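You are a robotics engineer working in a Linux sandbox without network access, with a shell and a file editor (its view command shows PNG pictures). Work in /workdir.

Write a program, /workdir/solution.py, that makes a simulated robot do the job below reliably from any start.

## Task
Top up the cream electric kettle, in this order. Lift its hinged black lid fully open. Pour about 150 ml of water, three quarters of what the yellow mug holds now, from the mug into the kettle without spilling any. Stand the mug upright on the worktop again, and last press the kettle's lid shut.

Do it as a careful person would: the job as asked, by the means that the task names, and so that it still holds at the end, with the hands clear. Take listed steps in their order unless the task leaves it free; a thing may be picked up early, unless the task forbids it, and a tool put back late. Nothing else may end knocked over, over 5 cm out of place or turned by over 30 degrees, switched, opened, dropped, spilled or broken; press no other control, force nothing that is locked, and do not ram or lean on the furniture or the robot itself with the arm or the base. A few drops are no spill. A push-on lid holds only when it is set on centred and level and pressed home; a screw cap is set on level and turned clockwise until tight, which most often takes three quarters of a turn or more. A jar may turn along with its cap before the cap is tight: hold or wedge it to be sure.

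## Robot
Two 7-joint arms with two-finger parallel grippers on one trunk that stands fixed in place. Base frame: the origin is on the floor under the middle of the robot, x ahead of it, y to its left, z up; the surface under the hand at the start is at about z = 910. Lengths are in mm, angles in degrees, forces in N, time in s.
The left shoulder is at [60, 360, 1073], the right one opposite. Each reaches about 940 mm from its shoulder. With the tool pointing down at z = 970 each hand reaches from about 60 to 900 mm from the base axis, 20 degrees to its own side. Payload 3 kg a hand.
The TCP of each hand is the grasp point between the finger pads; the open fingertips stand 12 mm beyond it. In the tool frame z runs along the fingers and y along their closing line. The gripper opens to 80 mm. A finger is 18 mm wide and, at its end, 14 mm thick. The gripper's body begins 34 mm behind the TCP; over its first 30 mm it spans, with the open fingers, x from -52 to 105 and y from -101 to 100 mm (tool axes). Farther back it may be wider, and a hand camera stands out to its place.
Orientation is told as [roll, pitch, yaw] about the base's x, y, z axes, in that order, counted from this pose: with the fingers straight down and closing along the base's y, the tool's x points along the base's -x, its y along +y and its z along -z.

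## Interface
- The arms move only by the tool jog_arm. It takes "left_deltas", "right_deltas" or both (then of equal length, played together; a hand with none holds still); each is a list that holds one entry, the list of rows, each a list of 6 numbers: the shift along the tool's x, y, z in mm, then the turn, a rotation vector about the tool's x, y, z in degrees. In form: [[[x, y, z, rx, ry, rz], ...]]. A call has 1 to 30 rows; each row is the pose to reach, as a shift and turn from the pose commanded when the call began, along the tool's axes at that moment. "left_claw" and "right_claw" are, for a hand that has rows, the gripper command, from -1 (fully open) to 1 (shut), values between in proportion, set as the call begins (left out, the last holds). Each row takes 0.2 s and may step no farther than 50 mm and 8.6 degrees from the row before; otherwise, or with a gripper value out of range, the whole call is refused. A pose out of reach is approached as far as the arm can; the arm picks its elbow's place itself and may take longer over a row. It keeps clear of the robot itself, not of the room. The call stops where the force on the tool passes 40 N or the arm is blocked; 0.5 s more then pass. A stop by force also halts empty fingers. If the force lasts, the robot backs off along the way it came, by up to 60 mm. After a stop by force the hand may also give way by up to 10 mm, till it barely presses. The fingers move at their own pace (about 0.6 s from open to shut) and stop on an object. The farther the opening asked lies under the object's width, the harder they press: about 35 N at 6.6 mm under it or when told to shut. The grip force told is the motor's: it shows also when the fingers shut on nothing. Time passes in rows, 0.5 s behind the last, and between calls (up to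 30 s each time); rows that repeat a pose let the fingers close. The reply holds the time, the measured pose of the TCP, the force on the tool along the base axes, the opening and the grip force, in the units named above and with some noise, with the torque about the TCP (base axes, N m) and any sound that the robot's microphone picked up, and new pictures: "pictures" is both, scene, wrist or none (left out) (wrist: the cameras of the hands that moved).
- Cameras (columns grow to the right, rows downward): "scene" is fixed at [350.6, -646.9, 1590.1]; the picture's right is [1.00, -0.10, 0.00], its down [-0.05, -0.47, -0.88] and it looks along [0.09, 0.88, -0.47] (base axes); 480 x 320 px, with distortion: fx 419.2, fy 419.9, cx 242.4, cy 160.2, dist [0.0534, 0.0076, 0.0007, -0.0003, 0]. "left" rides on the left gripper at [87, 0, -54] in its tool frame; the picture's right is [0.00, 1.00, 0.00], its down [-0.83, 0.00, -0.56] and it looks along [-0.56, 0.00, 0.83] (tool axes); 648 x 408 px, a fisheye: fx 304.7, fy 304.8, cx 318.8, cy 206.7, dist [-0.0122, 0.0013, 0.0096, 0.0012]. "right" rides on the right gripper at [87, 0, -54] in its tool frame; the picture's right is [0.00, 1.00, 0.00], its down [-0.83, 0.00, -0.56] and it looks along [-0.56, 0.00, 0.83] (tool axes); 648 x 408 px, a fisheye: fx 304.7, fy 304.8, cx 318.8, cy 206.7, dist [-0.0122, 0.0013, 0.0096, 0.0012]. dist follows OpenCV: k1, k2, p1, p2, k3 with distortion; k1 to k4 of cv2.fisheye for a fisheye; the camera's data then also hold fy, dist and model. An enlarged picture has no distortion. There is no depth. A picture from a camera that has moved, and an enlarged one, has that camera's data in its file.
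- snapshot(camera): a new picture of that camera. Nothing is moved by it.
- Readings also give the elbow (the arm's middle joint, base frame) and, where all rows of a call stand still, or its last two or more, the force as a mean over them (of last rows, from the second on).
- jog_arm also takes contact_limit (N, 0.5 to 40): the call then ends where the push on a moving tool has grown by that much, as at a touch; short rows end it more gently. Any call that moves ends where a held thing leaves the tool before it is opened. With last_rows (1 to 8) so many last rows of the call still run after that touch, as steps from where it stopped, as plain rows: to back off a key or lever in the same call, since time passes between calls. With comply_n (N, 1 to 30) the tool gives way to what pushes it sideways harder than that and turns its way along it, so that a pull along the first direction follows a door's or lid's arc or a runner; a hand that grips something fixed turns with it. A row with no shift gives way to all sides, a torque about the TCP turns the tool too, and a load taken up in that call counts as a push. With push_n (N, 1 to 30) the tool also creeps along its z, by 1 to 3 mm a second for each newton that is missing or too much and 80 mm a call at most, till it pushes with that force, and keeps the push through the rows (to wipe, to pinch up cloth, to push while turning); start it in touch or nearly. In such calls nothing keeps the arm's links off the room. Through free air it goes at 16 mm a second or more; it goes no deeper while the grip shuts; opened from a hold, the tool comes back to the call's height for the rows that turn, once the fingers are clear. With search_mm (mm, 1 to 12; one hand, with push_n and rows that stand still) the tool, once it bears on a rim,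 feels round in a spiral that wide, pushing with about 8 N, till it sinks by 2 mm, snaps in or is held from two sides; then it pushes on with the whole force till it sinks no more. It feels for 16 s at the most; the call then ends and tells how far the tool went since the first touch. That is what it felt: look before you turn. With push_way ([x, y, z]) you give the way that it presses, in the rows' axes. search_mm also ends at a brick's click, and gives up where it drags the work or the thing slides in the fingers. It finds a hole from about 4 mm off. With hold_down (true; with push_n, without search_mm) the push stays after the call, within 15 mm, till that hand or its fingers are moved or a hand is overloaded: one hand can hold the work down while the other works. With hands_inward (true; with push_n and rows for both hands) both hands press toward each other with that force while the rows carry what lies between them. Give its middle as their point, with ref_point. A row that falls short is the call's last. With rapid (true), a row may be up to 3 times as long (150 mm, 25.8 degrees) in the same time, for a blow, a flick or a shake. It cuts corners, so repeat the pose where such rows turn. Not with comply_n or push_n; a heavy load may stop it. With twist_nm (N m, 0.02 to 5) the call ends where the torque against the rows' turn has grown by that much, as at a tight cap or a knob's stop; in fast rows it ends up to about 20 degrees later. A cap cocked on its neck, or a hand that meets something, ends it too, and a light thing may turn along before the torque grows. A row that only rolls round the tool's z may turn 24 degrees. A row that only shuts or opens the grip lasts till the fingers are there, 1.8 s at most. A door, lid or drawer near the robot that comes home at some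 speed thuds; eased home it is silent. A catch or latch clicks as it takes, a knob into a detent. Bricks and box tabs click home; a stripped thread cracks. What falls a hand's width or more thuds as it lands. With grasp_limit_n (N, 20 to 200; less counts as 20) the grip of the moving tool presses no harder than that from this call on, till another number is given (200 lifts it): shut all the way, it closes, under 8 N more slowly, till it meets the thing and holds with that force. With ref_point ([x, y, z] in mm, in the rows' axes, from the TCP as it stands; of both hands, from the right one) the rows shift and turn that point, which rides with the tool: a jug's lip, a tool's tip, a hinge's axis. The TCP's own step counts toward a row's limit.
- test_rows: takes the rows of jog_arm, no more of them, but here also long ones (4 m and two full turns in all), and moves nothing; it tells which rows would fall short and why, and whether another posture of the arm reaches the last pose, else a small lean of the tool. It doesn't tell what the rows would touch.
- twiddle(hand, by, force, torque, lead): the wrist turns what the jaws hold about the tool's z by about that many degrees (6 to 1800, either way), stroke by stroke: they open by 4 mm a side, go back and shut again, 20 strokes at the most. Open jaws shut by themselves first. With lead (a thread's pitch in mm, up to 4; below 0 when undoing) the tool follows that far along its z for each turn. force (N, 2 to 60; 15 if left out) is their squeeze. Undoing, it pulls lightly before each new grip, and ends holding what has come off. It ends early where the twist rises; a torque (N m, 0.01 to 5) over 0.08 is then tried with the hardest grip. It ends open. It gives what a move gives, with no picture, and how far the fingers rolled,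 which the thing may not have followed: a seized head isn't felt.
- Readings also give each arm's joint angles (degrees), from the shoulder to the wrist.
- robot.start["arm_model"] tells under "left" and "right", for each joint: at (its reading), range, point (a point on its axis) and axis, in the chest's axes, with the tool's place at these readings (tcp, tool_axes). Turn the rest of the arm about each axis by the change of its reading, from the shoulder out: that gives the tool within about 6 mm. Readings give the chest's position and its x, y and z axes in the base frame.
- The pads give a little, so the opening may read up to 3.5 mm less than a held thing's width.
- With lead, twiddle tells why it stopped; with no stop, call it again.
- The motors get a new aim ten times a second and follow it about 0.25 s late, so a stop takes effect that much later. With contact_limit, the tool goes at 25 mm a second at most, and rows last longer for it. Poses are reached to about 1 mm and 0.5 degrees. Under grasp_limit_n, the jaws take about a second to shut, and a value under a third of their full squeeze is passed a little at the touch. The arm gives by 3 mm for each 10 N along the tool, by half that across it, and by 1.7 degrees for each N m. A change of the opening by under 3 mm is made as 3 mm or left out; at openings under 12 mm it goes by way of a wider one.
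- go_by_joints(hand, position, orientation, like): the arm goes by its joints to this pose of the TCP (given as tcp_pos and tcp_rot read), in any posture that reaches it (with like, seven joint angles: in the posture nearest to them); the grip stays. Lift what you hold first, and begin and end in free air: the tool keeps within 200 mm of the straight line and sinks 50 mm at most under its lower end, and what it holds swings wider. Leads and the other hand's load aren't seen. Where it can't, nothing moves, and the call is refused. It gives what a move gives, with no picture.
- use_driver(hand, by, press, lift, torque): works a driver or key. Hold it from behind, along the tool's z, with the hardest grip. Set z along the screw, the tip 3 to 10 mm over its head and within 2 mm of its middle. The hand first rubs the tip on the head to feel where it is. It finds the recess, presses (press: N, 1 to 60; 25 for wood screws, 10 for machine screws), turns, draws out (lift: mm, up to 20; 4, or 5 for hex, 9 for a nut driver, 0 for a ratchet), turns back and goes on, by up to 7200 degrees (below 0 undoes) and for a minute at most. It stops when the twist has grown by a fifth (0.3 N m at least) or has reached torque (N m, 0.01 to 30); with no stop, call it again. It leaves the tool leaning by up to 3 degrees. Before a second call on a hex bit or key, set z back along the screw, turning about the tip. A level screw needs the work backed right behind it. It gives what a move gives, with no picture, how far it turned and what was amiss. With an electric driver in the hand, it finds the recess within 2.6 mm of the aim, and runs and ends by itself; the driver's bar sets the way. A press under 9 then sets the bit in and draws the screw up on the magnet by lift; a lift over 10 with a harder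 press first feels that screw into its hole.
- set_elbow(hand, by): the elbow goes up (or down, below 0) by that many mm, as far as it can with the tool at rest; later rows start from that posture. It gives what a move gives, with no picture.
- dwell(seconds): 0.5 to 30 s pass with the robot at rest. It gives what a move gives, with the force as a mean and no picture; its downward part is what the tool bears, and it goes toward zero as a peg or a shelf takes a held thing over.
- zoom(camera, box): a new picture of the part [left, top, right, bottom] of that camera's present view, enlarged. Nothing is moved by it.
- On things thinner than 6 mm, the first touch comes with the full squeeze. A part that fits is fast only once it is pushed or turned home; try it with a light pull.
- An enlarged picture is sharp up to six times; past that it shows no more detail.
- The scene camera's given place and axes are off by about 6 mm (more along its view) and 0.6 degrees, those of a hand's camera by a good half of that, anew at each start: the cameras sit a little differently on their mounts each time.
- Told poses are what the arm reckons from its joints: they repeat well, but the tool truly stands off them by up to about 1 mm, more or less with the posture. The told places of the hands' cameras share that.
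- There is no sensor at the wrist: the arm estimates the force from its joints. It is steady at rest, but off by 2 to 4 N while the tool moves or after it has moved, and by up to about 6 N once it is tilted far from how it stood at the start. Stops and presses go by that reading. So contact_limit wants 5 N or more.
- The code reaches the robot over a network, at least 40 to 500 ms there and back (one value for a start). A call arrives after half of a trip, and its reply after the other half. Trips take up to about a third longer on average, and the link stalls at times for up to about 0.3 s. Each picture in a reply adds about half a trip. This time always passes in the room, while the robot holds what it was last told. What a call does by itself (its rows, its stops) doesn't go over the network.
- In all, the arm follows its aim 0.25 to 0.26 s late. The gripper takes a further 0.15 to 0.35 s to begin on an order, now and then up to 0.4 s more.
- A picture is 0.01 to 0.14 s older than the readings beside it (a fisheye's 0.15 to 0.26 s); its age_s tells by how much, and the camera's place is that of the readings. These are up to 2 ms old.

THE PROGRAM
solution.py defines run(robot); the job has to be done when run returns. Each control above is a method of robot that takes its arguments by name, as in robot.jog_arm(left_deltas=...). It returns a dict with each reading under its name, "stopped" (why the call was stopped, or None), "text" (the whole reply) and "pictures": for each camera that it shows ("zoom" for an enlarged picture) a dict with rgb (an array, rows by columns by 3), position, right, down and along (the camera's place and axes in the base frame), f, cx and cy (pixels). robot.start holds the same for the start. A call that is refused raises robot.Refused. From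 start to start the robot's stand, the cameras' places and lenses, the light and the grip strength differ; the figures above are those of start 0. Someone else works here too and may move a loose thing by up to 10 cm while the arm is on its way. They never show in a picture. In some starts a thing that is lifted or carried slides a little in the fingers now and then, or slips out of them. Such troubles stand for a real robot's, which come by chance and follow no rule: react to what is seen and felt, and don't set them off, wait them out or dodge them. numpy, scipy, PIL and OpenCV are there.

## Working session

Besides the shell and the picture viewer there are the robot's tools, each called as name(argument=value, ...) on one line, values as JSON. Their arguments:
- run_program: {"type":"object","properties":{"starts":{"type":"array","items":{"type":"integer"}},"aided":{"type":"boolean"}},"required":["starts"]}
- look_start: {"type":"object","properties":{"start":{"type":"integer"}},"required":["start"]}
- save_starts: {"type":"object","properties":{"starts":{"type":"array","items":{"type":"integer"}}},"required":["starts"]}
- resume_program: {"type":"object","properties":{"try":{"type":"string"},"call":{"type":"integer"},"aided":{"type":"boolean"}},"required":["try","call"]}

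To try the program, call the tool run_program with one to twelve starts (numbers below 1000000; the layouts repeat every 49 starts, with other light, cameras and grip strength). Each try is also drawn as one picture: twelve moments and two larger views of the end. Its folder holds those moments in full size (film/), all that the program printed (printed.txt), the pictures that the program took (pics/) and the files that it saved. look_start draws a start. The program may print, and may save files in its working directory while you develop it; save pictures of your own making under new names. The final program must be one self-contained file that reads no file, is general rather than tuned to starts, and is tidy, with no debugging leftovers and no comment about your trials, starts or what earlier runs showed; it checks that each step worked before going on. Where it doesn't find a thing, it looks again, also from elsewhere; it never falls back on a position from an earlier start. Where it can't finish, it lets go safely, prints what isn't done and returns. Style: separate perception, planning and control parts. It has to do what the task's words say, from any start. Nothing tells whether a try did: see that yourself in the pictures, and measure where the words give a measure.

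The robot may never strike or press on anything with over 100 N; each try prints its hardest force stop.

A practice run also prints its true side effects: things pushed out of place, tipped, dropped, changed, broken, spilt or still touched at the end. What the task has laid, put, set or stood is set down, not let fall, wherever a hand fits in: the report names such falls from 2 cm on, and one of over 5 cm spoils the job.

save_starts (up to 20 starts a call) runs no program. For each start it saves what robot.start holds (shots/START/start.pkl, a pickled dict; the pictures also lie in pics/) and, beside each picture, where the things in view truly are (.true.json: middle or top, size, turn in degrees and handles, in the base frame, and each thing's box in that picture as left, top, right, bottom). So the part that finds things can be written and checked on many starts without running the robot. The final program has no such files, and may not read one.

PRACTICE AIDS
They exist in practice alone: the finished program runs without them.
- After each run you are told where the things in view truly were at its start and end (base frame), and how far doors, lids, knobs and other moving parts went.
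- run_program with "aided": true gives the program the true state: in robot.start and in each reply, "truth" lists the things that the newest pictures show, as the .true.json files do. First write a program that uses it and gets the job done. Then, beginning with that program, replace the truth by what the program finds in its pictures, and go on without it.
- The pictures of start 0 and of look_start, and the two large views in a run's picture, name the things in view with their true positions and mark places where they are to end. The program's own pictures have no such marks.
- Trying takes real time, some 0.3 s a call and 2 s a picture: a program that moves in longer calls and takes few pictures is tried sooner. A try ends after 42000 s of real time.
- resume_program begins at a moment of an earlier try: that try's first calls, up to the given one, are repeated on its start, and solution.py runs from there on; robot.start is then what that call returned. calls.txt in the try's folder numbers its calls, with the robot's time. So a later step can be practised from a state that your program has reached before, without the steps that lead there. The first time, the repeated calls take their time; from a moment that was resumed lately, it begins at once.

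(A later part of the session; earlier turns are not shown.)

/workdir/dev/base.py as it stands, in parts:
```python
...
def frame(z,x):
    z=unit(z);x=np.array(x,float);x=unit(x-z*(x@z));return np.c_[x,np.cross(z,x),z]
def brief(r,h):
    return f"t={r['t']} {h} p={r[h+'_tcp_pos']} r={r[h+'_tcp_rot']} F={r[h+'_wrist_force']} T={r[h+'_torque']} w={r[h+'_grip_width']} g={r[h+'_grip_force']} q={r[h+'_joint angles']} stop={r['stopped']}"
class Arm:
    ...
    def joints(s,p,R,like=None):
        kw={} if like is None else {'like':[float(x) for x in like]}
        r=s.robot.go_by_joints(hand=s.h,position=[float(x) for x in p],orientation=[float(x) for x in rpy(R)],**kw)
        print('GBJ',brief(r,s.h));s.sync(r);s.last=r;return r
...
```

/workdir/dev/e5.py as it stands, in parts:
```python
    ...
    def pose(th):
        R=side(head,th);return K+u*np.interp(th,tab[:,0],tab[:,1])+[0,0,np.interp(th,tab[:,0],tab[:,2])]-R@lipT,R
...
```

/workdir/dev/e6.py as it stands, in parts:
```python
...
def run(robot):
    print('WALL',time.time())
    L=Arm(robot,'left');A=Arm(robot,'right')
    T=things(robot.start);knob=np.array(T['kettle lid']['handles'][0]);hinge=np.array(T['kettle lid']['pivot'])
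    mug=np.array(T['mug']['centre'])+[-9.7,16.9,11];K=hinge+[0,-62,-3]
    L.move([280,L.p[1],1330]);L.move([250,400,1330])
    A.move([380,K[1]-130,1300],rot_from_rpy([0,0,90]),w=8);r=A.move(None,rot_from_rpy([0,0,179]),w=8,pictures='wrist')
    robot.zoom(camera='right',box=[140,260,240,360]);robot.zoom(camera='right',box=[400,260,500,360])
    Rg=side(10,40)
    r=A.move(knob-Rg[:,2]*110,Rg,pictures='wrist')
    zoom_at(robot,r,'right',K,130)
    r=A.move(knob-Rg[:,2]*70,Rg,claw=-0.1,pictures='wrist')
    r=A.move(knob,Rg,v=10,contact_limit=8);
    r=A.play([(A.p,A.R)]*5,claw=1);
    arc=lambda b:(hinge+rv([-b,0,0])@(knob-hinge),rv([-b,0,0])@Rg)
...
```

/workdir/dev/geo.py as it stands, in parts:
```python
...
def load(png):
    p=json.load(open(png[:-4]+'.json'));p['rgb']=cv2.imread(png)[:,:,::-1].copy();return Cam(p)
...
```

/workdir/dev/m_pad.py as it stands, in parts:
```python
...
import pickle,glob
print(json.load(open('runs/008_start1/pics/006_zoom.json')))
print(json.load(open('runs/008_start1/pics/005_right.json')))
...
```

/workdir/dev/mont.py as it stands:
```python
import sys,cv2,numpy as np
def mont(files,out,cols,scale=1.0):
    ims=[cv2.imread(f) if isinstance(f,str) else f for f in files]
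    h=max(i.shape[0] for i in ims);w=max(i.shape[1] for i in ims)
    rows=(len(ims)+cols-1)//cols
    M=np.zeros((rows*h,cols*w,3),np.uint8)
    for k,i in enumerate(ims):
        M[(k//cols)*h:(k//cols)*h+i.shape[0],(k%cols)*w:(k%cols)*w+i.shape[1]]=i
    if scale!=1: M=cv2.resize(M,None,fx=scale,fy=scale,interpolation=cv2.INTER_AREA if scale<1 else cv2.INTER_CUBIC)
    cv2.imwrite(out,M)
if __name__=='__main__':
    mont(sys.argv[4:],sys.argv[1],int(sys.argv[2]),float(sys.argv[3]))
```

```bash
cd /workdir; mkdir -p src; cat > src/a_head.py <<'E'
"""Top up the kettle: open its lid, pour in three quarters of the mug, stand the mug back, shut the lid.

Lengths are in mm, angles in degrees, forces in N and volumes in ml.
"""
from dataclasses import dataclass, replace

import cv2
import numpy as np
from scipy.ndimage import gaussian_filter1d, map_coordinates
from scipy.optimize import least_squares
from scipy.spatial.transform import Rotation

# ======================================================================================
# Geometry
# ======================================================================================

UP = np.array([0.0, 0.0, 1.0])
TOOL_DOWN = np.diag([-1.0, 1.0, -1.0])


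def turn(vector):
    """Rotation matrix of a rotation vector."""
    return Rotation.from_rotvec(vector, degrees=True).as_matrix()


def turn_vector(matrix):
    return Rotation.from_matrix(matrix).as_rotvec(degrees=True)


def bearing(azimuth):
    """Level unit vector(s) at an azimuth."""
    a = np.radians(azimuth)
    return np.stack([np.cos(a), np.sin(a), np.zeros_like(a)], axis=-1)


def azimuth_of(vector):
    return float(np.degrees(np.arctan2(vector[1], vector[0])))


def wrap(angle):
    return (angle + 180.0) % 360.0 - 180.0


def arc(radius, height, start=0.0, end=360.0, step=4.0):
    """Points of a level arc round the z axis."""
    return radius * bearing(np.linspace(start, end, int(abs(end - start) / step) + 1)) + height * UP


def tool_axes(heading, pitch):
    """Tool axes with the fingers along a heading, pitched below the level, and the camera on top."""
    ahead = bearing(heading)
    c, s = np.cos(np.radians(pitch)), np.sin(np.radians(pitch))
    x, z = s * ahead + c * UP, c * ahead - s * UP
    return np.column_stack([x, np.cross(z, x), z])


@dataclass(frozen=True)
class Pose:
    """A rigid transform: a place p and axes R."""
    p: np.ndarray
    R: np.ndarray

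    @staticmethod
    def level(p, yaw):
        return Pose(np.array(p, float), turn([0.0, 0.0, yaw]))

    @staticmethod
    def about(point, vector):
        """The turn by a rotation vector about a point."""
        R = turn(vector)
        return Pose(point - R @ point, R)

    def __matmul__(self, other):
        return Pose(self.p + self.R @ other.p, self.R @ other.R)

    def __call__(self, points):
        return self.p + np.asarray(points, float) @ self.R.T

    def inverse(self):
        return Pose(-self.R.T @ self.p, self.R.T)

    def shifted(self, vector):
        return Pose(self.p + vector, self.R)

    def backed(self, distance):
        """The pose drawn back along its own z."""
        return self.shifted(-distance * self.R[:, 2])

    @property
    def yaw(self):
        return azimuth_of(self.R[:, 0])

    def gap(self, other):
        """Distance and angle to another pose."""
        return np.linalg.norm(other.p - self.p), np.linalg.norm(turn_vector(self.R.T @ other.R))


E
cat > src/c_view.py <<'E'
# ======================================================================================
# Perception
# ======================================================================================

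class View:
    """A hand camera's picture, with the camera's place corrected by a shift."""

    def __init__(self, picture, shift=(0.0, 0.0, 0.0)):
        self.origin = np.array(picture["position"], float) + shift
        u, _, vt = np.linalg.svd(np.array([picture["right"], picture["down"], picture["along"]], float))
        self.axes = u @ vt
        self.focal = np.array([picture["f"], picture.get("fy", picture["f"])], float)
        self.centre = np.array([picture["cx"], picture["cy"]], float)
        self.fisheye = picture["dist"] if picture.get("model") == "fisheye" else None
        rgb = cv2.GaussianBlur(np.asarray(picture["rgb"], np.float32), (0, 0), 0.8)
        grey = rgb.mean(axis=2)
        self.size = np.array(grey.shape[::-1])
        white = max(np.percentile(grey, 90), 20.0)
        self.light = grey / white
        self.log_light = np.log(self.light + 0.12)
        self.yellow = (rgb[..., :2].min(axis=2) - rgb[..., 2]) / (rgb.max(axis=2) + 0.15 * white)

    def project(self, points):
        c = (np.asarray(points, float) - self.origin) @ self.axes.T
        if self.fisheye is None:
            return c[..., :2] / np.maximum(c[..., 2:], 1e-6) * self.focal + self.centre
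        off = np.maximum(np.linalg.norm(c[..., :2], axis=-1, keepdims=True), 1e-9)
        angle = np.arctan2(off, c[..., 2:])
        bent = angle * np.polyval([*self.fisheye[3::-1], 1.0], angle ** 2)
        return c[..., :2] / off * bent * self.focal + self.centre

    def shows(self, pixels, margin=0.0):
        return np.all((pixels >= margin) & (pixels <= self.size - 1 - margin), axis=-1)

    @staticmethod
    def read(channel, pixels):
        return map_coordinates(channel, [pixels[..., 1], pixels[..., 0]], order=1, mode="nearest")

    def at(self, channel, points, unseen=0.0):
        """A channel's values where points in space appear."""
        pixels = self.project(points)
        return np.where(self.shows(pixels), self.read(channel, pixels), unseen)


def edges(*lines):
    """Short segments (n, 2, 3) along polylines; seen from the camera, the channel is higher on their right."""
    return np.concatenate([np.stack([line[:-1], line[1:]], axis=1) for line in map(np.asarray, lines)])


def edge_normals(view, segments):
    ends = view.project(segments)
    along = ends[..., 1, :] - ends[..., 0, :]
    along /= np.maximum(np.linalg.norm(along, axis=-1, keepdims=True), 1e-9)
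    return ends.mean(axis=-2), np.stack([-along[..., 1], along[..., 0]], axis=-1)


def edge_score(view, channel, segments, contrast, width=2.5):
    """How well the picture bears out an outline (or each of a stack of outlines), up to 1."""
    pixels, normals = edge_normals(view, segments)
    rise = view.read(channel, pixels + width * normals) - view.read(channel, pixels - width * normals)
    return (np.clip(rise / contrast, -1.0, 1.0) * view.shows(pixels)).mean(axis=-1)


def fit_edges(view, channel, outline, guess, spread, contrast, reaches=(10, 5, 3, 2)):
    """Fits the parameters of an outline to the picture's edges.

    Returns them with the share of the outline that was found where the fit puts it.
    """
    guess, spread = np.array(guess, float), np.array(spread, float)
    found, share = guess, 0.0
    for reach in reaches:
        pixels, normals = edge_normals(view, outline(found))
        steps = np.arange(-reach - 2, reach + 2.1, 0.25)
        profile = view.read(channel, pixels[:, None] + steps[:, None] * normals[:, None])
        rise = 4.0 * gaussian_filter1d(profile, 3.0, axis=1, order=1, mode="nearest")
        best = np.argmax(rise * (1.0 - 0.5 * (steps / (reach + 2)) ** 2), axis=1)
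        clear = (rise[np.arange(len(best)), best] > 0.15 * contrast) & view.shows(pixels, 3.0)
        if clear.sum() < 10:
            return found, 0.0
        seen = pixels + steps[best, None] * normals

        def misses(params):
            return ((view.project(outline(params)).mean(axis=1) - seen) * normals).sum(axis=1)[clear]

        def cost(params):
            scale = 0.25 * reach
            return np.concatenate([2.0 * scale * np.arctan(misses(params) / scale), (params - guess) / spread])

        found = least_squares(cost, found, x_scale=spread, max_nfev=15).x
        share = np.sum(np.abs(misses(found)) < 1.2) / len(clear)
    return found, share


def pad_outline(opening):
    """Borders of the two black finger pads in the tool frame."""
    lines = []
    for side in (-1, 1):
        y = opening / 2.0
        corners = [[(8.75, y + 10.5, 11.0), (8.75, y + 10.5, -2.0)],
                   [(7.5, y + 9.4, -3.2), (-7.5, y + 9.4, -3.2)],
                   [(8.75, y + 1.5, 12.3), (8.75, y + 9.0, 12.3)]]
        for (a, b), count in zip(corners, (13, 13, 7)):
            lines.append((np.linspace(a, b, count) * [1, side, 1])[::-side])
    return edges(*lines)


def mount_shift(picture, tool, opening):
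    """By how much the camera sits off its told place (tool axes), from where it shows the finger pads."""
    view, pads = View(picture), pad_outline(opening)
    across = np.array([[0.0, 1.0, 0.0], [0.6, 0.0, 0.8]])
    grid = np.mgrid[-9:9.1:0.75, -9:9.1:0.75].reshape(2, -1).T @ across
    scores = edge_score(view, view.log_light, tool(pads - grid[:, None, None]), 0.8)
    shift, share = fit_edges(view, view.log_light, lambda s: tool(pads - s), grid[np.argmax(scores)],
                             (3.0, 3.0, 3.0), 0.8, reaches=(4, 3, 2, 2))
    return shift if share > 0.6 else None


E
cat > dev/lib.py <<'E'
import json,glob,pickle,os,sys
_src=''.join(open(f).read() for f in sorted(glob.glob('/workdir/src/*.py')))
exec(compile(_src,'sol','exec'))
def pic(png):
    p=json.load(open(png[:-4]+'.json'));p['rgb']=cv2.imread(png)[:,:,::-1].copy();return p
def told(p,r): return Pose(np.array(p,float),Rotation.from_euler('xyz',r,degrees=True).as_matrix()@TOOL_DOWN)
def tool_of(s,h):
    return told(s[h+'_tcp_pos'],s[h+'_tcp_rot'])
def start(n): return pickle.load(open(f'/workdir/shots/{n}/start.pkl','rb'))
def tool_from_pic(p,start_,h='right'):
    """tool pose of a fisheye picture, from the told mount of that start"""
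    c0=View(start_['pictures'][h]);t0=tool_of(start_,h);M=t0.inverse()@Pose(c0.origin,c0.axes.T)
    v=View(p);return Pose(v.origin,v.axes.T)@M.inverse()
def draw(rgb,view,segs,col=(0,0,255),scale=1,img=None):
    im=cv2.resize(rgb[:,:,::-1].copy(),None,fx=scale,fy=scale,interpolation=cv2.INTER_CUBIC) if img is None else img
    px,n=edge_normals(view,segs)
    for p,q in zip(px,n):
        a=(p+.5)*scale-.5;cv2.line(im,tuple(int(x*16) for x in a),tuple(int(x*16) for x in a+q*3),col,1,cv2.LINE_AA,4)
    return im
def ortho(p,view,c,z,half,res):
    xs=np.arange(half,-half-1e-6,-res);X,Y=np.meshgrid(xs,xs,indexing='ij');P=np.stack([X+c[0],Y+c[1],np.full_like(X,z)],-1)
    uv=view.project(P).astype(np.float32);return cv2.remap(p['rgb'][:,:,::-1].copy(),uv[...,0],uv[...,1],cv2.INTER_CUBIC)
from mont import mont
E
cat > dev/t_pad.py <<'E'
from lib import *
import time
S=[];ims=[]
for n in range(20):
    s=start(n)
    for h in('left','right'):
        t=tool_of(s,h);p=s['pictures'][h];t0=time.time();d=mount_shift(p,t,s[h+'_grip_width'])
        v=View(p);print(n,h,None if d is None else d.round(2),'told',t.inverse()(v.origin).round(1),'true',None if d is None else (t.inverse()(v.origin)+d).round(1),round(time.time()-t0,2))
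        if d is not None:
            S.append(d)
            if n<4: v=View(p,t.R@d);ims.append(draw(p['rgb'],v,t(pad_outline(80)),scale=2)[540:760,240:1040])
print(np.mean(S,0),np.std(S,0));mont(ims,'m1.png',2)
E
cd dev; python3 t_pad.py
```

```text
0 left [-1.88 -0.29 -0.51] told [ 87.4  -0.2 -54.5] true [ 85.5  -0.4 -55. ] 0.1
0 right [0.89 0.55 4.38] told [ 86.3   0.3 -53.2] true [ 87.2   0.8 -48.8] 0.09
1 left [ 2.86  0.28 -2.19] told [ 85.6   0.1 -54.6] true [ 88.5   0.4 -56.8] 0.09
1 right [-1.01 -1.5  -1.32] told [ 87.1  -0.5 -53. ] true [ 86.1  -2.  -54.3] 0.09
2 left [ 1.82 -0.3   6.76] told [ 87.4   0.6 -54.5] true [ 89.2   0.3 -47.8] 0.09
2 right [ 6.4 -1.8  1.7] told [ 86.    0.  -53.1] true [ 92.4  -1.8 -51.4] 0.09
3 left [-0.5   0.62 -1.52] told [ 87.1   0.3 -54.6] true [ 86.6   1.  -56.1] 0.09
3 right [ 2.93 -3.47  0.05] told [ 85.4  -0.3 -53.2] true [ 88.3  -3.8 -53.2] 0.09
4 left [ 3.78 -3.02  2.75] told [ 85.8   0.1 -54.6] true [ 89.6  -2.9 -51.8] 0.09
4 right [-1.87  1.48 -1.06] told [ 87.2  -0.5 -53. ] true [ 85.3   1.  -54.1] 0.09
5 left None told [ 87.8  -0.6 -54.9] true None 0.09
5 right [-0.98  0.36  2.33] told [ 86.3   0.8 -53. ] true [ 85.3   1.2 -50.6] 0.09
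6 left [ 5.36 -3.1   2.45] told [ 85.7   0.4 -54.9] true [ 91.1  -2.7 -52.5] 0.09
6 right [ 0.06 -0.17  3.25] told [ 87.   -0.9 -53. ] true [ 87.1  -1.1 -49.8] 0.09
7 left [1.81 3.9  2.62] told [ 87.1  -0.9 -54.5] true [ 88.9   3.  -51.9] 0.09
7 right [-2.13  2.6   5.64] told [ 86.9   0.6 -53.1] true [ 84.8   3.2 -47.5] 0.1
8 left [ 3.74  3.03 -2.76] told [ 85.7   0.7 -54.7] true [ 89.4   3.7 -57.5] 0.1
8 right [ 0.59  2.73 -4.31] told [ 87.1  -0.9 -53.1] true [ 87.7   1.8 -57.4] 0.09
9 left [1.51 3.62 7.06] told [ 87.3   0.3 -54.8] true [ 88.8   3.9 -47.7] 0.09
9 right [1.28 2.01 0.64] told [ 86.1  -0.1 -53. ] true [ 87.4   1.9 -52.4] 0.1
10 left None told [ 87.7   0.3 -54.8] true None 0.1
10 right [ 2.34 -2.39  4.19] told [ 86.    0.6 -52.9] true [ 88.3  -1.8 -48.7] 0.09
11 left [2.16 0.43 1.94] told [ 86.8  -0.9 -54.6] true [ 89.   -0.4 -52.7] 0.09
11 right [ 3.28 -0.3   7.51] told [ 87.    0.9 -52.9] true [ 90.3   0.6 -45.3] 0.1
12 left [-1.91 -1.58  2.05] told [ 87.3   0.6 -54.5] true [ 85.4  -1.  -52.4] 0.09
12 right [1.1  0.93 4.1 ] told [ 86.   0. -53.] true [ 87.1   0.9 -48.9] 0.09
13 left [1.97 1.71 7.22] told [ 86.4   0.8 -54.8] true [ 88.4   2.5 -47.6] 0.1
13 right [-2.63 -1.81  5.55] told [ 86.2  -0.3 -53. ] true [ 83.6  -2.1 -47.4] 0.1
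14 left [1.32 2.12 6.31] told [ 87.4  -0.7 -54.7] true [ 88.7   1.4 -48.4] 0.09
14 right [ 0.48 -0.4   3.61] told [ 86.7   0.6 -53.1] true [ 87.2   0.2 -49.5] 0.09
15 left [ 1.9  -3.19 -0.37] told [ 85.7   0.4 -55.1] true [ 87.6  -2.8 -55.5] 0.1
15 right [-2.26  4.84  4.66] told [ 87.1  -1.  -53. ] true [ 84.8   3.8 -48.3] 0.1
16 left [1.81 1.86 1.63] told [ 86.7   0.6 -54.5] true [ 88.5   2.5 -52.9] 0.1
16 right None told [ 86.   -0.4 -52.9] true None 0.09
17 left None told [ 84.8   0.5 -52.9] true None 0.1
17 right [ 3.38  0.59 -2.16] told [ 87.1  -0.5 -52.9] true [ 90.5   0.1 -55.1] 0.1
18 left [0.02 0.4  0.13] told [ 85.7  -0.7 -54.6] true [ 85.7  -0.3 -54.5] 0.1
18 right [-2.06 -0.14  0.23] told [ 87.6  -0.1 -52.8] true [ 85.5  -0.2 -52.6] 0.1
19 left [2.54 1.21 1.16] told [ 86.7  -0.7 -54.4] true [ 89.2   0.5 -53.2] 0.11
19 right [ 3.05 -0.26  0.3 ] told [ 86.9   0.7 -53. ] true [ 90.    0.4 -52.7] 0.1
[1.14321595 0.31995048 2.05597082] [2.20505072 2.04684027 3.05362697]
```

View /workdir/dev/m1.png

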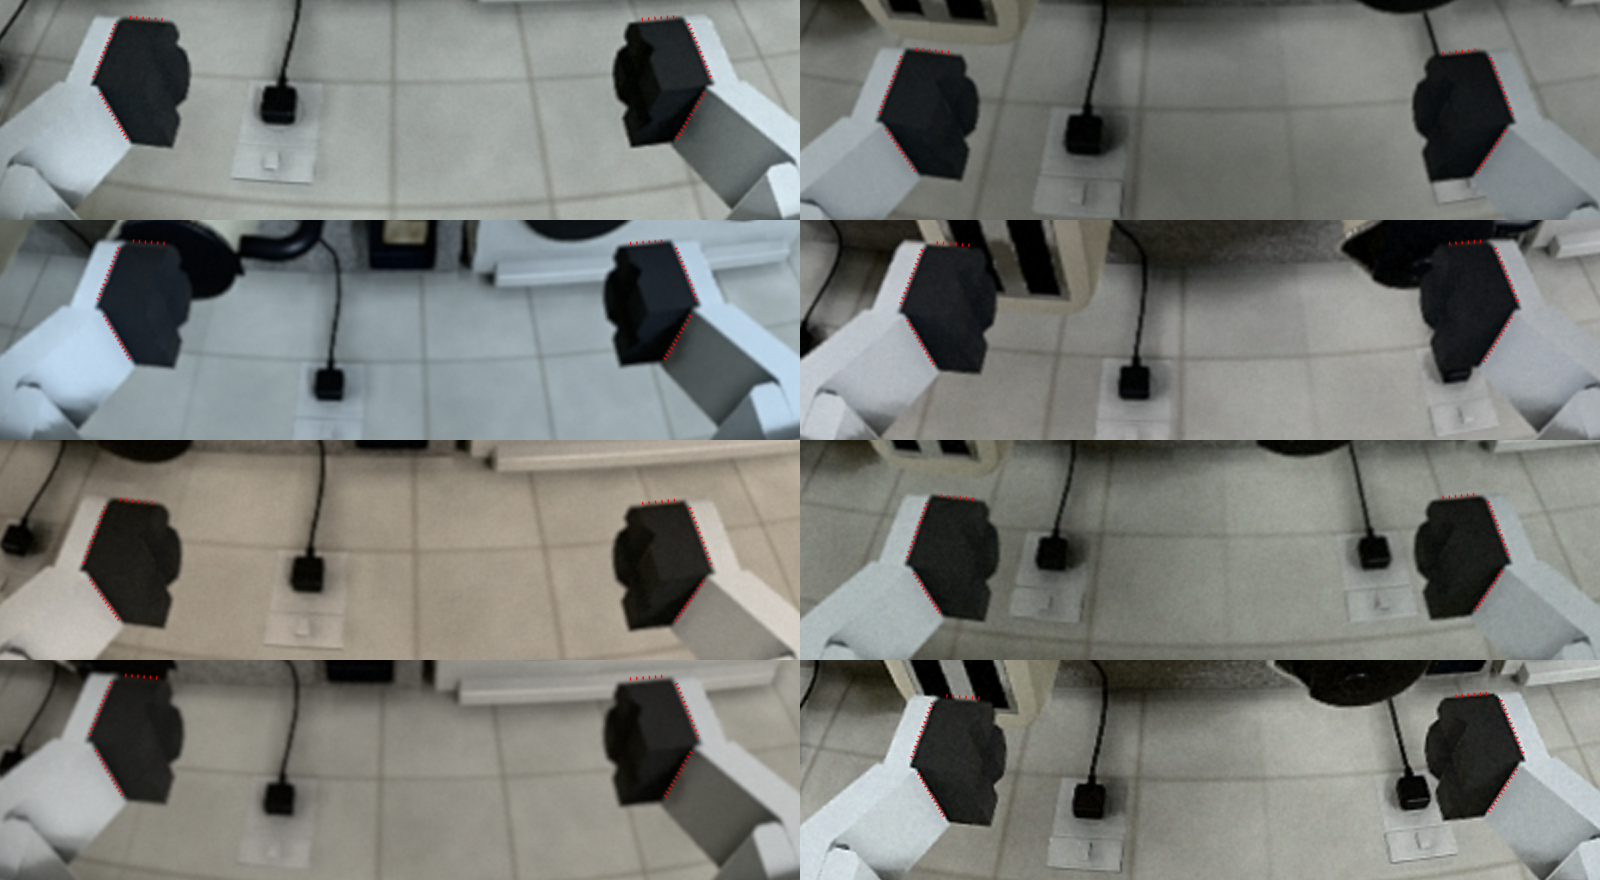

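```bash
cd /workdir/dev; cat > t_pad2.py <<'E'
from lib import *
ims=[]
for n,h in[(5,'left'),(10,'left'),(16,'right'),(17,'left')]:
    s=start(n);tool=tool_of(s,h);p=s['pictures'][h]
    view, pads = View(p), pad_outline(80)
    across = np.array([[0.0, 1.0, 0.0], [0.6, 0.0, 0.8]])
    grid = np.mgrid[-9:9.1:0.75, -9:9.1:0.75].reshape(2, -1).T @ across
    scores = edge_score(view, view.log_light, tool(pads - grid[:, None, None]), 0.8)
    g=grid[np.argmax(scores)]
    d, share = fit_edges(view, view.log_light, lambda s: tool(pads - s), g,(3.0, 3.0, 3.0), 0.8, reaches=(4, 3, 2, 2))
    print(g,scores.max(),d,share)
    v=View(p,tool.R@d);ims.append(draw(p['rgb'],v,tool(pad_outline(80)),scale=2)[540:760,240:1040])
mont(ims,'m1.png',2)
E
python3 t_pad2.py
```

```text
[3.15 6.   4.2 ] 0.625857 [4.67386016 6.57960079 3.68683084] 0.5166666666666667
[1.8  2.25 2.4 ] 0.59091103 [2.63261559 2.02347585 2.49384461] 0.4666666666666667
[-0.9  -0.75 -1.2 ] 0.51365304 [ 0.30761065 -1.81116843 -1.8123856 ] 0.48333333333333334
[-1.8  -5.25 -2.4 ] 0.48755613 [-0.79065245 -5.16390505 -3.53987035] 0.5
```

View /workdir/dev/m1.png

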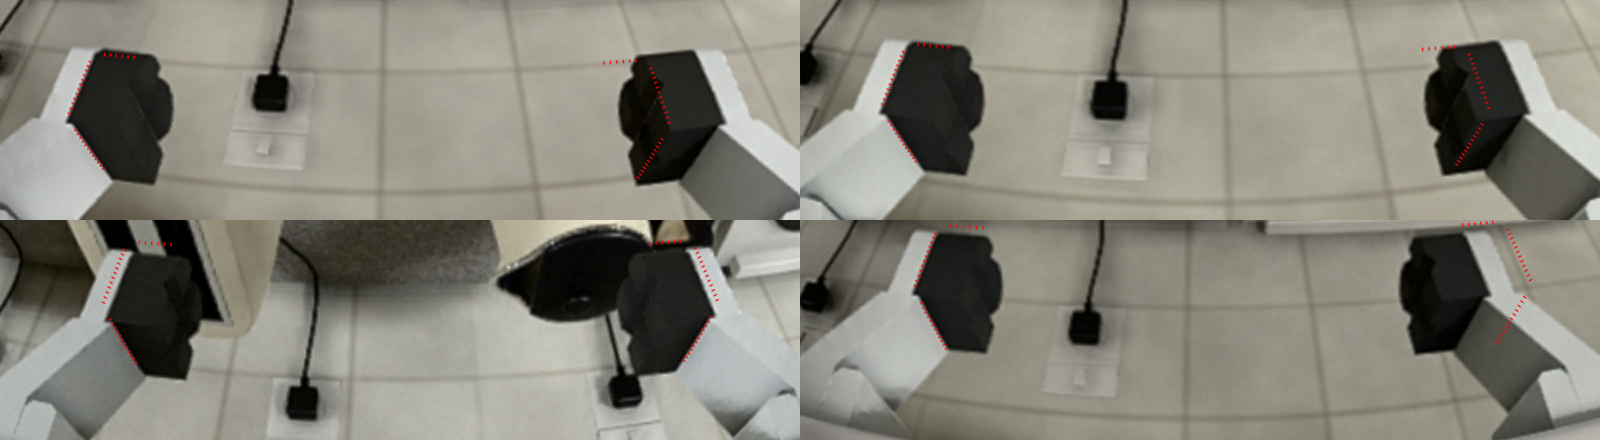

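```bash
cd /workdir; python3 - <<'E'
import re
s=open('src/c_view.py').read()
s=s.replace('''    """A hand camera's picture, with the camera's place corrected by a shift."""

    def __init__(self, picture, shift=(0.0, 0.0, 0.0)):
        self.origin = np.array(picture["position"], float) + shift
''','''    """A hand camera's picture; origin overrides the camera's told place."""

    def __init__(self, picture, origin=None):
        self.origin = np.array(picture["position"] if origin is None else origin, float)
''')
i=s.index('def mount_shift')
s=s[:i]+'''def camera_mount(picture, tool, opening):
    """The camera's true place in the tool frame, from where it shows the finger pads."""
    view, pads = View(picture), pad_outline(opening)
    sight = np.array([[0.0, 1.0, 0.0], [0.55, 0.0, 0.83], [-0.83, 0.0, 0.55]])
    grid = np.mgrid[-10:10.1:1.0, -10:10.1:1.0, -14:14.1:2.0].reshape(3, -1).T @ sight
    scores = edge_score(view, view.log_light, tool(pads[::3] - grid[:, None, None]), 0.8)
    shift, share = fit_edges(view, view.log_light, lambda s: tool(pads - s), grid[np.argmax(scores)],
                             (3.0, 3.0, 3.0), 0.8, reaches=(4, 3, 2, 2))
    return tool.inverse()(view.origin) + shift if share > 0.7 else None


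'''
open('src/c_view.py','w').write(s)
E
cd dev; cat > t_pad.py <<'E'
from lib import *
import time
OFF=np.array([[0,0],[100,-50],[0,-50],[50,-100],[50,-50.]])
S=[]
for n in range(20):
    s=start(n)
    for h in('left','right'):
        t=tool_of(s,h);p=s['pictures'][h];t0=time.time();m=camera_mount(p,t,s[h+'_grip_width'])
        if m is None: print(n,h,None);continue
        S.append(m);out=[]
        c=np.r_[np.array([389.25,130.9])+OFF[n%5],1002]
        for o in (None,t(m)):
            v=View(p,o);ring=edges(arc(35,0))
            g=np.mgrid[-20:20.1:1.5,-20:20.1:1.5,0:1].reshape(3,-1).T
            sc=edge_score(v,v.yellow,c+ring+g[:,None,None],0.3,1.5);g=g[sc.argmax()]
            x,sh=fit_edges(v,v.yellow,lambda q:c+ring+[*q,0],g[:2],(5,5),0.3,(3,2,2));out.append((x.round(1),round(sh,2)))
        print(n,h,p['f'],m.round(1),out,round(time.time()-t0,2))
print(np.mean(S,0),np.std(S,0))
E
python3 t_pad.py
```

```text
0 left 304.7 [ 85.5  -0.5 -55. ] [(array([-2.2, -2.1]), np.float64(0.72)), (array([-0.4, -2.5]), np.float64(0.73))] 0.3
0 right 304.7 [ 87.2   0.8 -48.8] [(array([-1.9,  0.7]), np.float64(0.66)), (array([-3. , -2.8]), np.float64(0.61))] 0.27
1 left 304.7 [ 88.5   0.4 -56.8] [(array([ 1.3, -3. ]), np.float64(0.63)), (array([-4.3, -3.9]), np.float64(0.58))] 0.27
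1 right 304.7 [ 86.1  -2.  -54.3] [(array([-2.9, -4.3]), np.float64(0.54)), (array([-1.8, -0.4]), np.float64(0.58))] 0.28
2 left 304.7 [ 89.2   0.3 -47.8] [(array([ 2.5, -0.6]), np.float64(0.84)), (array([ 0. , -0.4]), np.float64(0.61))] 0.27
2 right 304.7 [ 92.4  -1.8 -51.4] [(array([6.6, 1.5]), np.float64(0.57)), (array([ 2.1, -4.5]), np.float64(0.61))] 0.29
3 left 304.7 [ 86.6   1.  -56.1] [(array([ 0.8, -1.1]), np.float64(0.53)), (array([ 1.6, -0.9]), np.float64(0.58))] 0.27
3 right 304.7 [ 88.4  -3.8 -53.2] [(array([-0.8,  0.5]), np.float64(0.67)), (array([-3.8, -3.1]), np.float64(0.67))] 0.27
4 left 304.7 [ 89.6  -2.9 -51.8] [(array([3.6, 0.1]), np.float64(0.88)), (array([-0.2, -2.1]), np.float64(0.79))] 0.27
4 right 304.7 [ 85.3   1.  -54.1] [(array([-1. , -3.9]), np.float64(0.6)), (array([ 0.8, -1.2]), np.float64(0.61))] 0.26
5 left 304.7 [ 84.5   0.6 -46.4] [(array([-0.1, -5.8]), np.float64(0.98)), (array([ 1.5, -4.1]), np.float64(0.69))] 0.28
5 right 304.7 [ 85.3   1.2 -50.6] [(array([0.3, 1.4]), np.float64(0.62)), (array([1.1, 0.5]), np.float64(0.59))] 0.28
6 left 304.7 [ 91.1  -2.7 -52.5] [(array([ 5.6, -0.6]), np.float64(0.9)), (array([-0.4, -3.6]), np.float64(0.83))] 0.29
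6 right 304.7 [ 87.1  -1.1 -49.8] [(array([-1. ,  2.3]), np.float64(0.77)), (array([-1.4, -3.7]), np.float64(0.67))] 0.28
7 left 304.7 [ 88.9   3.  -51.9] [(array([ 3.2, -7. ]), np.float64(0.62)), (array([ 0.8, -2.6]), np.float64(0.6))] 0.27
7 right 304.7 [ 84.7   3.2 -47.5] [(array([-5.2, -1.7]), np.float64(0.91)), (array([-4. , -2.7]), np.float64(0.63))] 0.27
8 left 304.7 [ 89.5   3.7 -57.5] [(array([ 2.7, -6.8]), np.float64(0.46)), (array([-0. , -3.9]), np.float64(0.52))] 0.27
8 right 304.7 [ 87.7   1.8 -57.4] [(array([ -1.8, -12.5]), np.float64(0.49)), (array([-1.7, -6.4]), np.float64(0.62))] 0.27
9 left 304.7 [ 88.8   3.9 -47.8] [(array([ 3.2, -6.2]), np.float64(0.87)), (array([ 0.3, -2. ]), np.float64(0.69))] 0.27
9 right 304.7 [ 87.4   1.9 -52.4] [(array([1.6, 0.7]), np.float64(0.57)), (array([0.3, 2.3]), np.float64(0.54))] 0.28
10 left 304.7 [ 84.7  -1.5 -48.5] [(array([-1.5,  0.7]), np.float64(1.0)), (array([1.9, 0.2]), np.float64(0.73))] 0.28
10 right 304.7 [ 88.3  -1.8 -48.7] [(array([-0.1,  6.4]), np.float64(0.71)), (array([-1.9, -4.1]), np.float64(0.62))] 0.28
11 left 304.7 [ 89.   -0.4 -52.7] [(array([ 2.2, -4.7]), np.float64(0.91)), (array([-0.3, -4. ]), np.float64(0.88))] 0.29
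11 right 304.7 [ 90.3   0.6 -45.3] [(array([8.3, 3.2]), np.float64(0.66)), (array([ 2.1, -6.3]), np.float64(0.5))] 0.3
12 left 304.7 [ 85.4  -1.  -52.5] [(array([-0.9,  1.7]), np.float64(0.83)), (array([-1.5, -1.1]), np.float64(0.69))] 0.3
12 right 304.7 [ 87.1   0.9 -48.9] [(array([0.1, 1.3]), np.float64(1.0)), (array([-1.9, -0.3]), np.float64(1.0))] 0.28
13 left 304.7 [ 88.3   2.5 -47.6] [(array([ 5.3, -6.6]), np.float64(0.71)), (array([ 0.9, -2.4]), np.float64(0.42))] 0.29
13 right 304.7 [ 83.6  -2.1 -47.5] [(array([1.3, 6.1]), np.float64(1.0)), (array([2.8, 0.6]), np.float64(1.0))] 0.29
14 left 304.7 [ 88.7   1.4 -48.4] [(array([ 1., -6.]), np.float64(0.92)), (array([-0.5, -3. ]), np.float64(0.79))] 0.26
14 right 304.7 [ 87.2   0.2 -49.5] [(array([0.3, 3.1]), np.float64(0.49)), (array([-1. ,  0.4]), np.float64(0.47))] 0.26
15 left 304.7 [ 87.6  -2.8 -55.5] [(array([-0.1,  1.7]), np.float64(0.73)), (array([-2. , -1.4]), np.float64(0.64))] 0.27
15 right None
16 left 304.7 [ 88.5   2.5 -52.9] [(array([-0.5, -6.2]), np.float64(0.66)), (array([-2.9, -4.4]), np.float64(0.63))] 0.27
16 right 304.7 [ 88.6  -2.2 -54.7] [(array([-0.2, -0.1]), np.float64(0.69)), (array([-2.2, -0.8]), np.float64(0.74))] 0.27
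17 left 304.7 [ 91.2  -0.5 -61.3] [(array([7.5, 4.5]), np.float64(0.5)), (array([2.3, 1.7]), np.float64(0.53))] 0.26
17 right 304.7 [ 90.4   0.1 -55.1] [(array([-1.3, -9.4]), np.float64(0.57)), (array([-4. , -7.2]), np.float64(0.58))] 0.27
18 left 304.7 [ 85.7  -0.3 -54.5] [(array([-1. , -0.2]), np.float64(0.67)), (array([-1. ,  0.2]), np.float64(0.67))] 0.27
18 right 304.7 [ 85.5  -0.3 -52.6] [(array([-5.3, -0.6]), np.float64(0.8)), (array([-3.4, -0.9]), np.float64(0.8))] 0.28
19 left 304.7 [ 89.2   0.5 -53.2] [(array([ 2.9, -5.1]), np.float64(0.66)), (array([ 0.3, -3.7]), np.float64(0.62))] 0.28
19 right 304.7 [ 90.    0.4 -52.7] [(array([1.5, 0.6]), np.float64(0.66)), (array([-1.6,  0. ]), np.float64(0.66))] 0.29
[ 87.76919097   0.1116133  -51.91768725] [2.05397396 1.88653883 3.53265241]
```

```bash
cd /workdir; python3 - <<'E'
s=open('src/c_view.py').read()
s=s.replace('''[[(8.75, y + 10.5, 11.0), (8.75, y + 10.5, -2.0)],
                   [(7.5, y + 9.4, -3.2), (-7.5, y + 9.4, -3.2)],
                   [(8.75, y + 1.5, 12.3), (8.75, y + 9.0, 12.3)]]''','''[[(8.2, y + 10.5, 9.0), (8.2, y + 10.5, -4.0)],
                   [(7.0, y + 9.4, -5.2), (-8.0, y + 9.4, -5.2)],
                   [(8.2, y + 1.5, 10.3), (8.2, y + 9.0, 10.3)]]''')
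open('src/c_view.py','w').write(s)
E
cd dev; cat >> lib.py <<'E'
import re
OFF=np.array([[0,0],[100,-50],[0,-50],[50,-100],[50,-50.]])
def logged(run,h='right'):
    out=[]
    for l in open(f'/workdir/runs/{run}/printed.txt'):
        m=re.search(h+r' p=(\[.*?\]) r=(\[.*?\]).*w=([\d.]+)',l)
        if m: out.append((told(eval(m[1]),eval(m[2])),float(m[3])))
    return out
def shot(run,name,h='right'):
    p=pic(f'/workdir/runs/{run}/pics/{name}.png');L=logged(run,h)
    t,w=min(L,key=lambda a:np.linalg.norm(a[0]([87,0,-54])-p['position'])+100*np.linalg.norm(a[0].R[:,1]-p['right']))
    return p,t,w
E
cat > t_cal.py <<'E'
from lib import *
np.set_printoptions(suppress=True,linewidth=200)
for run,n in[('008_start1',1),('008_start3',3),('008_start5',5),('005_start0',0)]:
    s=start(n);M=[camera_mount(s['pictures']['right'],tool_of(s,'right'),80)];print(run,M[0].round(2))
    fs=[os.path.basename(f)[:-4] for f in sorted(glob.glob(f'../runs/{run}/pics/*_right.png'))][1:]
    for f in fs:
        p,t,w=shot(run,f)
        if w<70: continue
        m=camera_mount(p,t,w);print('  ',f,t.p,'told',t.inverse()(p['position']).round(1),'world',(p['position']-t([86.8,0,-53.1])).round(1),None if m is None else m.round(2))
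        if m is not None:M.append(m)
    m=np.median(M,0)
    c=np.r_[np.array([389.25,130.9])+OFF[n%5],1002]
    for f in ({0:['037_right','038_zoom','039_right','040_right','041_zoom','042_right']}.get(n) or ['029_right','031_zoom','033_right','034_zoom']):
        p,t,w=shot(run,f);v=View(p,t(m));o=[]
        for ring in (lambda q:edges(c+q[:3]+arc(35,0)),lambda q:edges(c+[*q[:2],0]+arc(35+q[2],0))):
            x,sh=fit_edges(v,v.yellow,ring,[0,0,0],(5,5,5),0.3,(8,4,2,2));o.append((x.round(2),round(float(sh),2)))
        print('     mug',f,o)
E
python3 t_cal.py
```

```text
008_start1 [ 85.61  -2.   -56.36]
   005_right [ 380.3 -218.  1299.6] told [ 86.2   0.7 -53.2] world [-0.6 -0.7  0. ] [ 85.6   -2.12 -56.15]
   008_right [ 637.  -116.1 1219. ] told [ 86.1   0.7 -53.6] world [-0.8 -0.8 -0.2] [ 85.55  -2.19 -56.13]
   027_right [ 644.4 -108.8 1196.5] told [ 86.3   0.4 -53.6] world [-0.7 -0.4  0. ] [ 85.59  -2.15 -56.12]
   029_right [ 443.6   80.5 1081.9] told [ 85.9   0.8 -53.4] world [-0.8 -0.8 -0.6] [ 85.58  -2.16 -56.24]
   033_right [418.8  81.4 967.4] told [ 86.1   0.5 -54.1] world [-1.  -0.5 -0.7] [ 85.51  -2.44 -56.18]
   042_right [ 702.4 -113.7 1193.3] told [ 86.   -0.1 -53.5] world [-0.7 -0.5 -0.4] [ 85.6   -2.06 -56.04]
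     mug 029_right [(array([-1.34, -0.66,  5.62]), 1.0), (array([-0.02, -0.73,  1.11]), 1.0)]
     mug 031_zoom [(array([-1.36, -0.99,  6.76]), 0.99), (array([ 0.23, -1.08,  1.35]), 0.99)]
     mug 033_right [(array([-5.09,  0.02,  3.63]), 0.92), (array([ 4.21, -0.16,  2.69]), 0.92)]
     mug 034_zoom [(array([-3.98, -0.89,  2.58]), 0.82), (array([ 2.56, -1.07,  1.87]), 0.82)]
008_start3 [ 87.8   -3.76 -55.22]
   005_right [ 379.9 -268.1 1299.8] told [ 87.2   0.  -53.2] world [ 0.4 -0.   0.1] [ 87.72  -3.81 -55.26]
   008_right [ 586.6 -165.7 1219.6] told [ 86.9   0.2 -52.6] world [ 0.5 -0.1 -0.3] [ 87.75  -3.68 -55.13]
   027_right [ 594.2 -158.3 1197. ] told [ 86.8  -0.1 -52.7] world [ 0.3  0.1 -0.3] [ 87.77  -3.69 -55.26]
   029_right [ 394.2   30.4 1082.2] told [ 86.7  -0.  -53. ] world [ 0.1  0.  -0.1] [ 87.82  -3.76 -55.21]
   033_right [368.2  30.9 967.4] told [ 86.1   0.1 -52.6] world [ 0.5 -0.1 -0.7] [ 87.91  -3.65 -55.15]
   042_right [ 653.5 -162.9 1184.2] told [ 86.7   0.2 -52.8] world [ 0.3 -0.2 -0.2] None
     mug 029_right [(array([-0.46,  0.34,  7.84]), 0.96), (array([1.27, 0.2 , 1.57]), 0.96)]
     mug 031_zoom [(array([-0.49, -0.3 ,  7.31]), 0.97), (array([ 1.12, -0.45,  1.45]), 0.97)]
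     mug 033_right [(array([-5.28,  1.23,  3.69]), 0.96), (array([3.69, 1.05, 2.61]), 0.96)]
     mug 034_zoom [(array([-4.48,  0.13,  3.29]), 0.82), (array([ 3.54, -0.1 ,  2.31]), 0.82)]
008_start5 [ 84.85   1.16 -52.67]
   005_right [ 380.1 -168.  1299.8] told [ 86.8  -0.9 -53. ] world [ 0.   0.9 -0.2] [ 84.56   0.97 -52.45]
   008_right [ 536.9  -65.3 1218.6] told [ 86.7  -0.6 -53.3] world [-0.3  0.6  0. ] [ 84.57   0.97 -52.53]
   027_right [ 544.6  -58.8 1197.1] told [ 86.4  -0.8 -52.8] world [-0.1  0.8 -0.4] [ 84.55   0.94 -52.71]
   029_right [ 343.6  130.8 1081.8] told [ 86.3  -0.9 -53.3] world [-0.4  0.9 -0.3] [ 84.59   0.92 -52.69]
   033_right [319.8 130.9 967.1] told [ 85.9  -0.8 -53.5] world [-0.4  0.8 -0.9] [ 84.69   0.92 -52.45]
   042_right [ 603.2  -63.1 1185.2] told [ 87.4  -0.8 -53.2] world [-0.3  0.9 -0.1] None
     mug 029_right [(array([-0.28, -0.75,  6.85]), 0.94), (array([ 1.32, -0.71,  1.39]), 0.94)]
     mug 031_zoom [(array([-0.19, -0.79,  6.38]), 0.92), (array([ 1.3 , -0.77,  1.29]), 0.92)]
     mug 033_right [(array([-2.98, -0.73,  2.39]), 0.92), (array([ 3.01, -0.72,  1.77]), 0.92)]
     mug 034_zoom [(array([-3.03, -0.9 ,  2.65]), 0.84), (array([ 3.66, -0.91,  1.97]), 0.83)]
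005_start0 [ 86.7    0.85 -50.84]
   037_right [ 350.6  139.6 1079.2] told [ 86.1  -0.8 -53.1] world [-0.1  0.9 -0.6] [ 86.93   0.26 -50.54]
   039_right [ 310.2  159.4 1015. ] told [ 86.2  -0.5 -53.2] world [-0.   0.6 -0.6] [ 86.9   0.1 -50.6]
   040_right [324.6 154.4 964.5] told [ 86.3  -0.6 -53.3] world [-0.   0.7 -0.5] [ 86.86   0.11 -50.64]
   042_right [352.5 144.  964.3] told [ 86.2  -0.6 -53.6] world [-0.3  0.7 -0.6] [ 86.72   0.25 -50.75]
   043_right [366.7 139.  964.2] told [ 86.   -0.4 -53.6] world [-0.3  0.5 -0.8] [ 86.62   0.39 -50.7 ]
   044_right [371.  137.2 964. ] told [ 86.   -0.2 -53.5] world [-0.3  0.3 -0.8] [ 86.6    0.26 -50.69]
   045_right [375.4 135.7 964.1] told [ 86.1  -0.7 -53.5] world [-0.2  0.8 -0.7] [ 86.66   0.26 -50.73]
   047_right [378.8 134.5 964.2] told [ 86.   -0.5 -53.4] world [-0.1  0.5 -0.8] [ 86.61   0.38 -50.73]
   048_right [381.  133.2 964. ] told [ 86.3  -0.5 -53.4] world [-0.1  0.5 -0.5] None
   049_right [383.4 132.9 964.2] told [ 86.   -0.3 -53.4] world [-0.2  0.4 -0.8] None
   050_right [386.  131.5 964.2] told [ 86.3  -0.5 -53.6] world [-0.3  0.6 -0.5] None
   051_right [387.1 131.6 964.3] told [ 86.4  -0.8 -53.9] world [-0.5  1.  -0.4] None
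   052_right [387.1 131.6 964.3] told [ 86.1  -0.8 -53.5] world [-0.1  0.9 -0.7] None
   053_right [386.9 132.1 984.6] told [ 85.9  -0.3 -53.3] world [-0.1  0.3 -0.9] None
   054_right [ 387.   131.4 1084.4] told [ 86.4  -0.4 -53.2] world [ 0.   0.4 -0.4] None
   057_right [ 387.   131.4 1084.4] told [ 86.3  -0.4 -53.2] world [ 0.   0.4 -0.5] None
     mug 037_right [(array([ 0.49, -0.9 ,  6.27]), 0.96), (array([ 1.67, -1.14,  1.28]), 0.96)]
     mug 038_zoom [(array([-0.71, -1.18,  6.58]), 0.94), (array([ 0.48, -1.45,  1.35]), 0.94)]
     mug 039_right [(array([-0.16, -1.51,  5.05]), 1.0), (array([ 5.39, -3.56,  1.74]), 1.0)]
     mug 040_right [(array([-3.37,  0.31,  2.58]), 0.93), (array([ 2.71, -1.91,  1.95]), 0.93)]
     mug 041_zoom [(array([-3.75, -0.24,  2.38]), 0.83), (array([ 1.81, -2.31,  1.79]), 0.83)]
     mug 042_right [(array([-2.87,  0.17,  3.12]), 0.91), (array([ 2.69, -1.87,  2.38]), 0.91)]
```

```bash
cd /workdir/dev; cat > t_rim.py <<'E'
from lib import *
np.set_printoptions(suppress=True,linewidth=200)
def mount(run,n):
    s=start(n);return camera_mount(s['pictures']['right'],tool_of(s,'right'),80)
ims=[]
for run,n,fs in[('008_start1',1,['031_zoom','034_zoom']),('008_start3',3,['031_zoom','034_zoom']),('008_start5',5,['031_zoom','034_zoom']),('005_start0',0,['038_zoom','041_zoom'])]:
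    m=mount(run,n);c=np.r_[np.array([389.25,130.9])+OFF[n%5],1002]
    p,t,w=shot(run,fs[0]);v=View(p,t(m))
    xi,sh=fit_edges(v,v.yellow,lambda q:edges(c+[*q[:2],0]+arc(q[2],0)),[0,0,36],(5,5,5),0.3,(8,4,2,2))
    xo,sh2=fit_edges(v,v.yellow,lambda q:edges(c+[*q[:2],0]+arc(q[2],0)[::-1]),[0,0,39],(5,5,5),0.3,(8,4,2,2))
    print(run,'top inner',xi.round(2),'outer',xo.round(2),sh,sh2)
    # water
    zs=np.arange(915,1000,.25);S=[]
    for z in zs:
        px,nn=edge_normals(v,edges(np.r_[c[:2]+xi[:2],z]+arc(xi[2],0,-100,100)[::-1]));S.append(np.mean(v.read(v.log_light,px+2*nn)-v.read(v.log_light,px-2*nn)))
    S=np.array(S);from scipy.signal import find_peaks;k=find_peaks(S,height=.02)[0];print('   water',[(zs[i],round(S[i],2)) for i in k])
    ims.append(p['rgb'][150:470,150:560,::-1])
    p,t,w=shot(run,fs[1]);v=View(p,t(m));c2=c+[*xi[:2],0]
    for name,a,b,r,sg in[('far inner',-80,80,36.3,1),('near inner',120,240,37.5,1),('far outer',-40,80,38,-1)]:
        x,sh=fit_edges(v,v.yellow,lambda q:edges(c2+[0,q[2],q[0]]+arc(q[1],0,a,b)[::sg]),[0,r,0],(5,5,5),0.3,(8,4,2,2));print('   ',name,x.round(2),round(sh,2))
    ims.append(p['rgb'][200:520,130:560,::-1])
mont(ims[:4],'m1.png',2,2)
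E
python3 t_rim.py
```

```text
008_start1 top inner [ 0.1  -1.24 36.38] outer [ 0.09 -1.23 40.46] 0.9888888888888889 0.9444444444444444
   water []
    far inner [ 0.97 36.09 -0.05] 1.0
    near inner [ 2.15 38.46  0.41] 0.93
    far outer [ 3.85 34.42  1.39] 0.97
008_start3 top inner [ 1.13 -0.42 36.45] outer [ 1.16 -0.4  40.67] 0.9666666666666667 0.9555555555555556
   water []
    far inner [ 1.04 36.56  0.34] 1.0
    near inner [ 2.53 38.85  0.48] 0.93
    far outer [ 3.02 38.09  0.32] 1.0
008_start5 top inner [ 1.45 -0.97 36.34] outer [ 1.52 -0.94 40.47] 0.9222222222222223 0.9333333333333333
   water [(np.float64(954.25), np.float32(0.02))]
    far inner [ 1.08 36.38  0.01] 1.0
    near inner [ 2.64 38.52 -0.45] 0.97
    far outer [ 3.61 36.1   0.53] 1.0
005_start0 top inner [ 0.19 -1.97 36.36] outer [ 0.17 -2.01 40.51] 0.9444444444444444 0.9555555555555556
   water []
    far inner [ 0.4  36.74 -0.67] 1.0
    near inner [ 2.12 38.81  0.19] 0.87
    far outer [ 1.83 39.23 -0.71] 0.97
```

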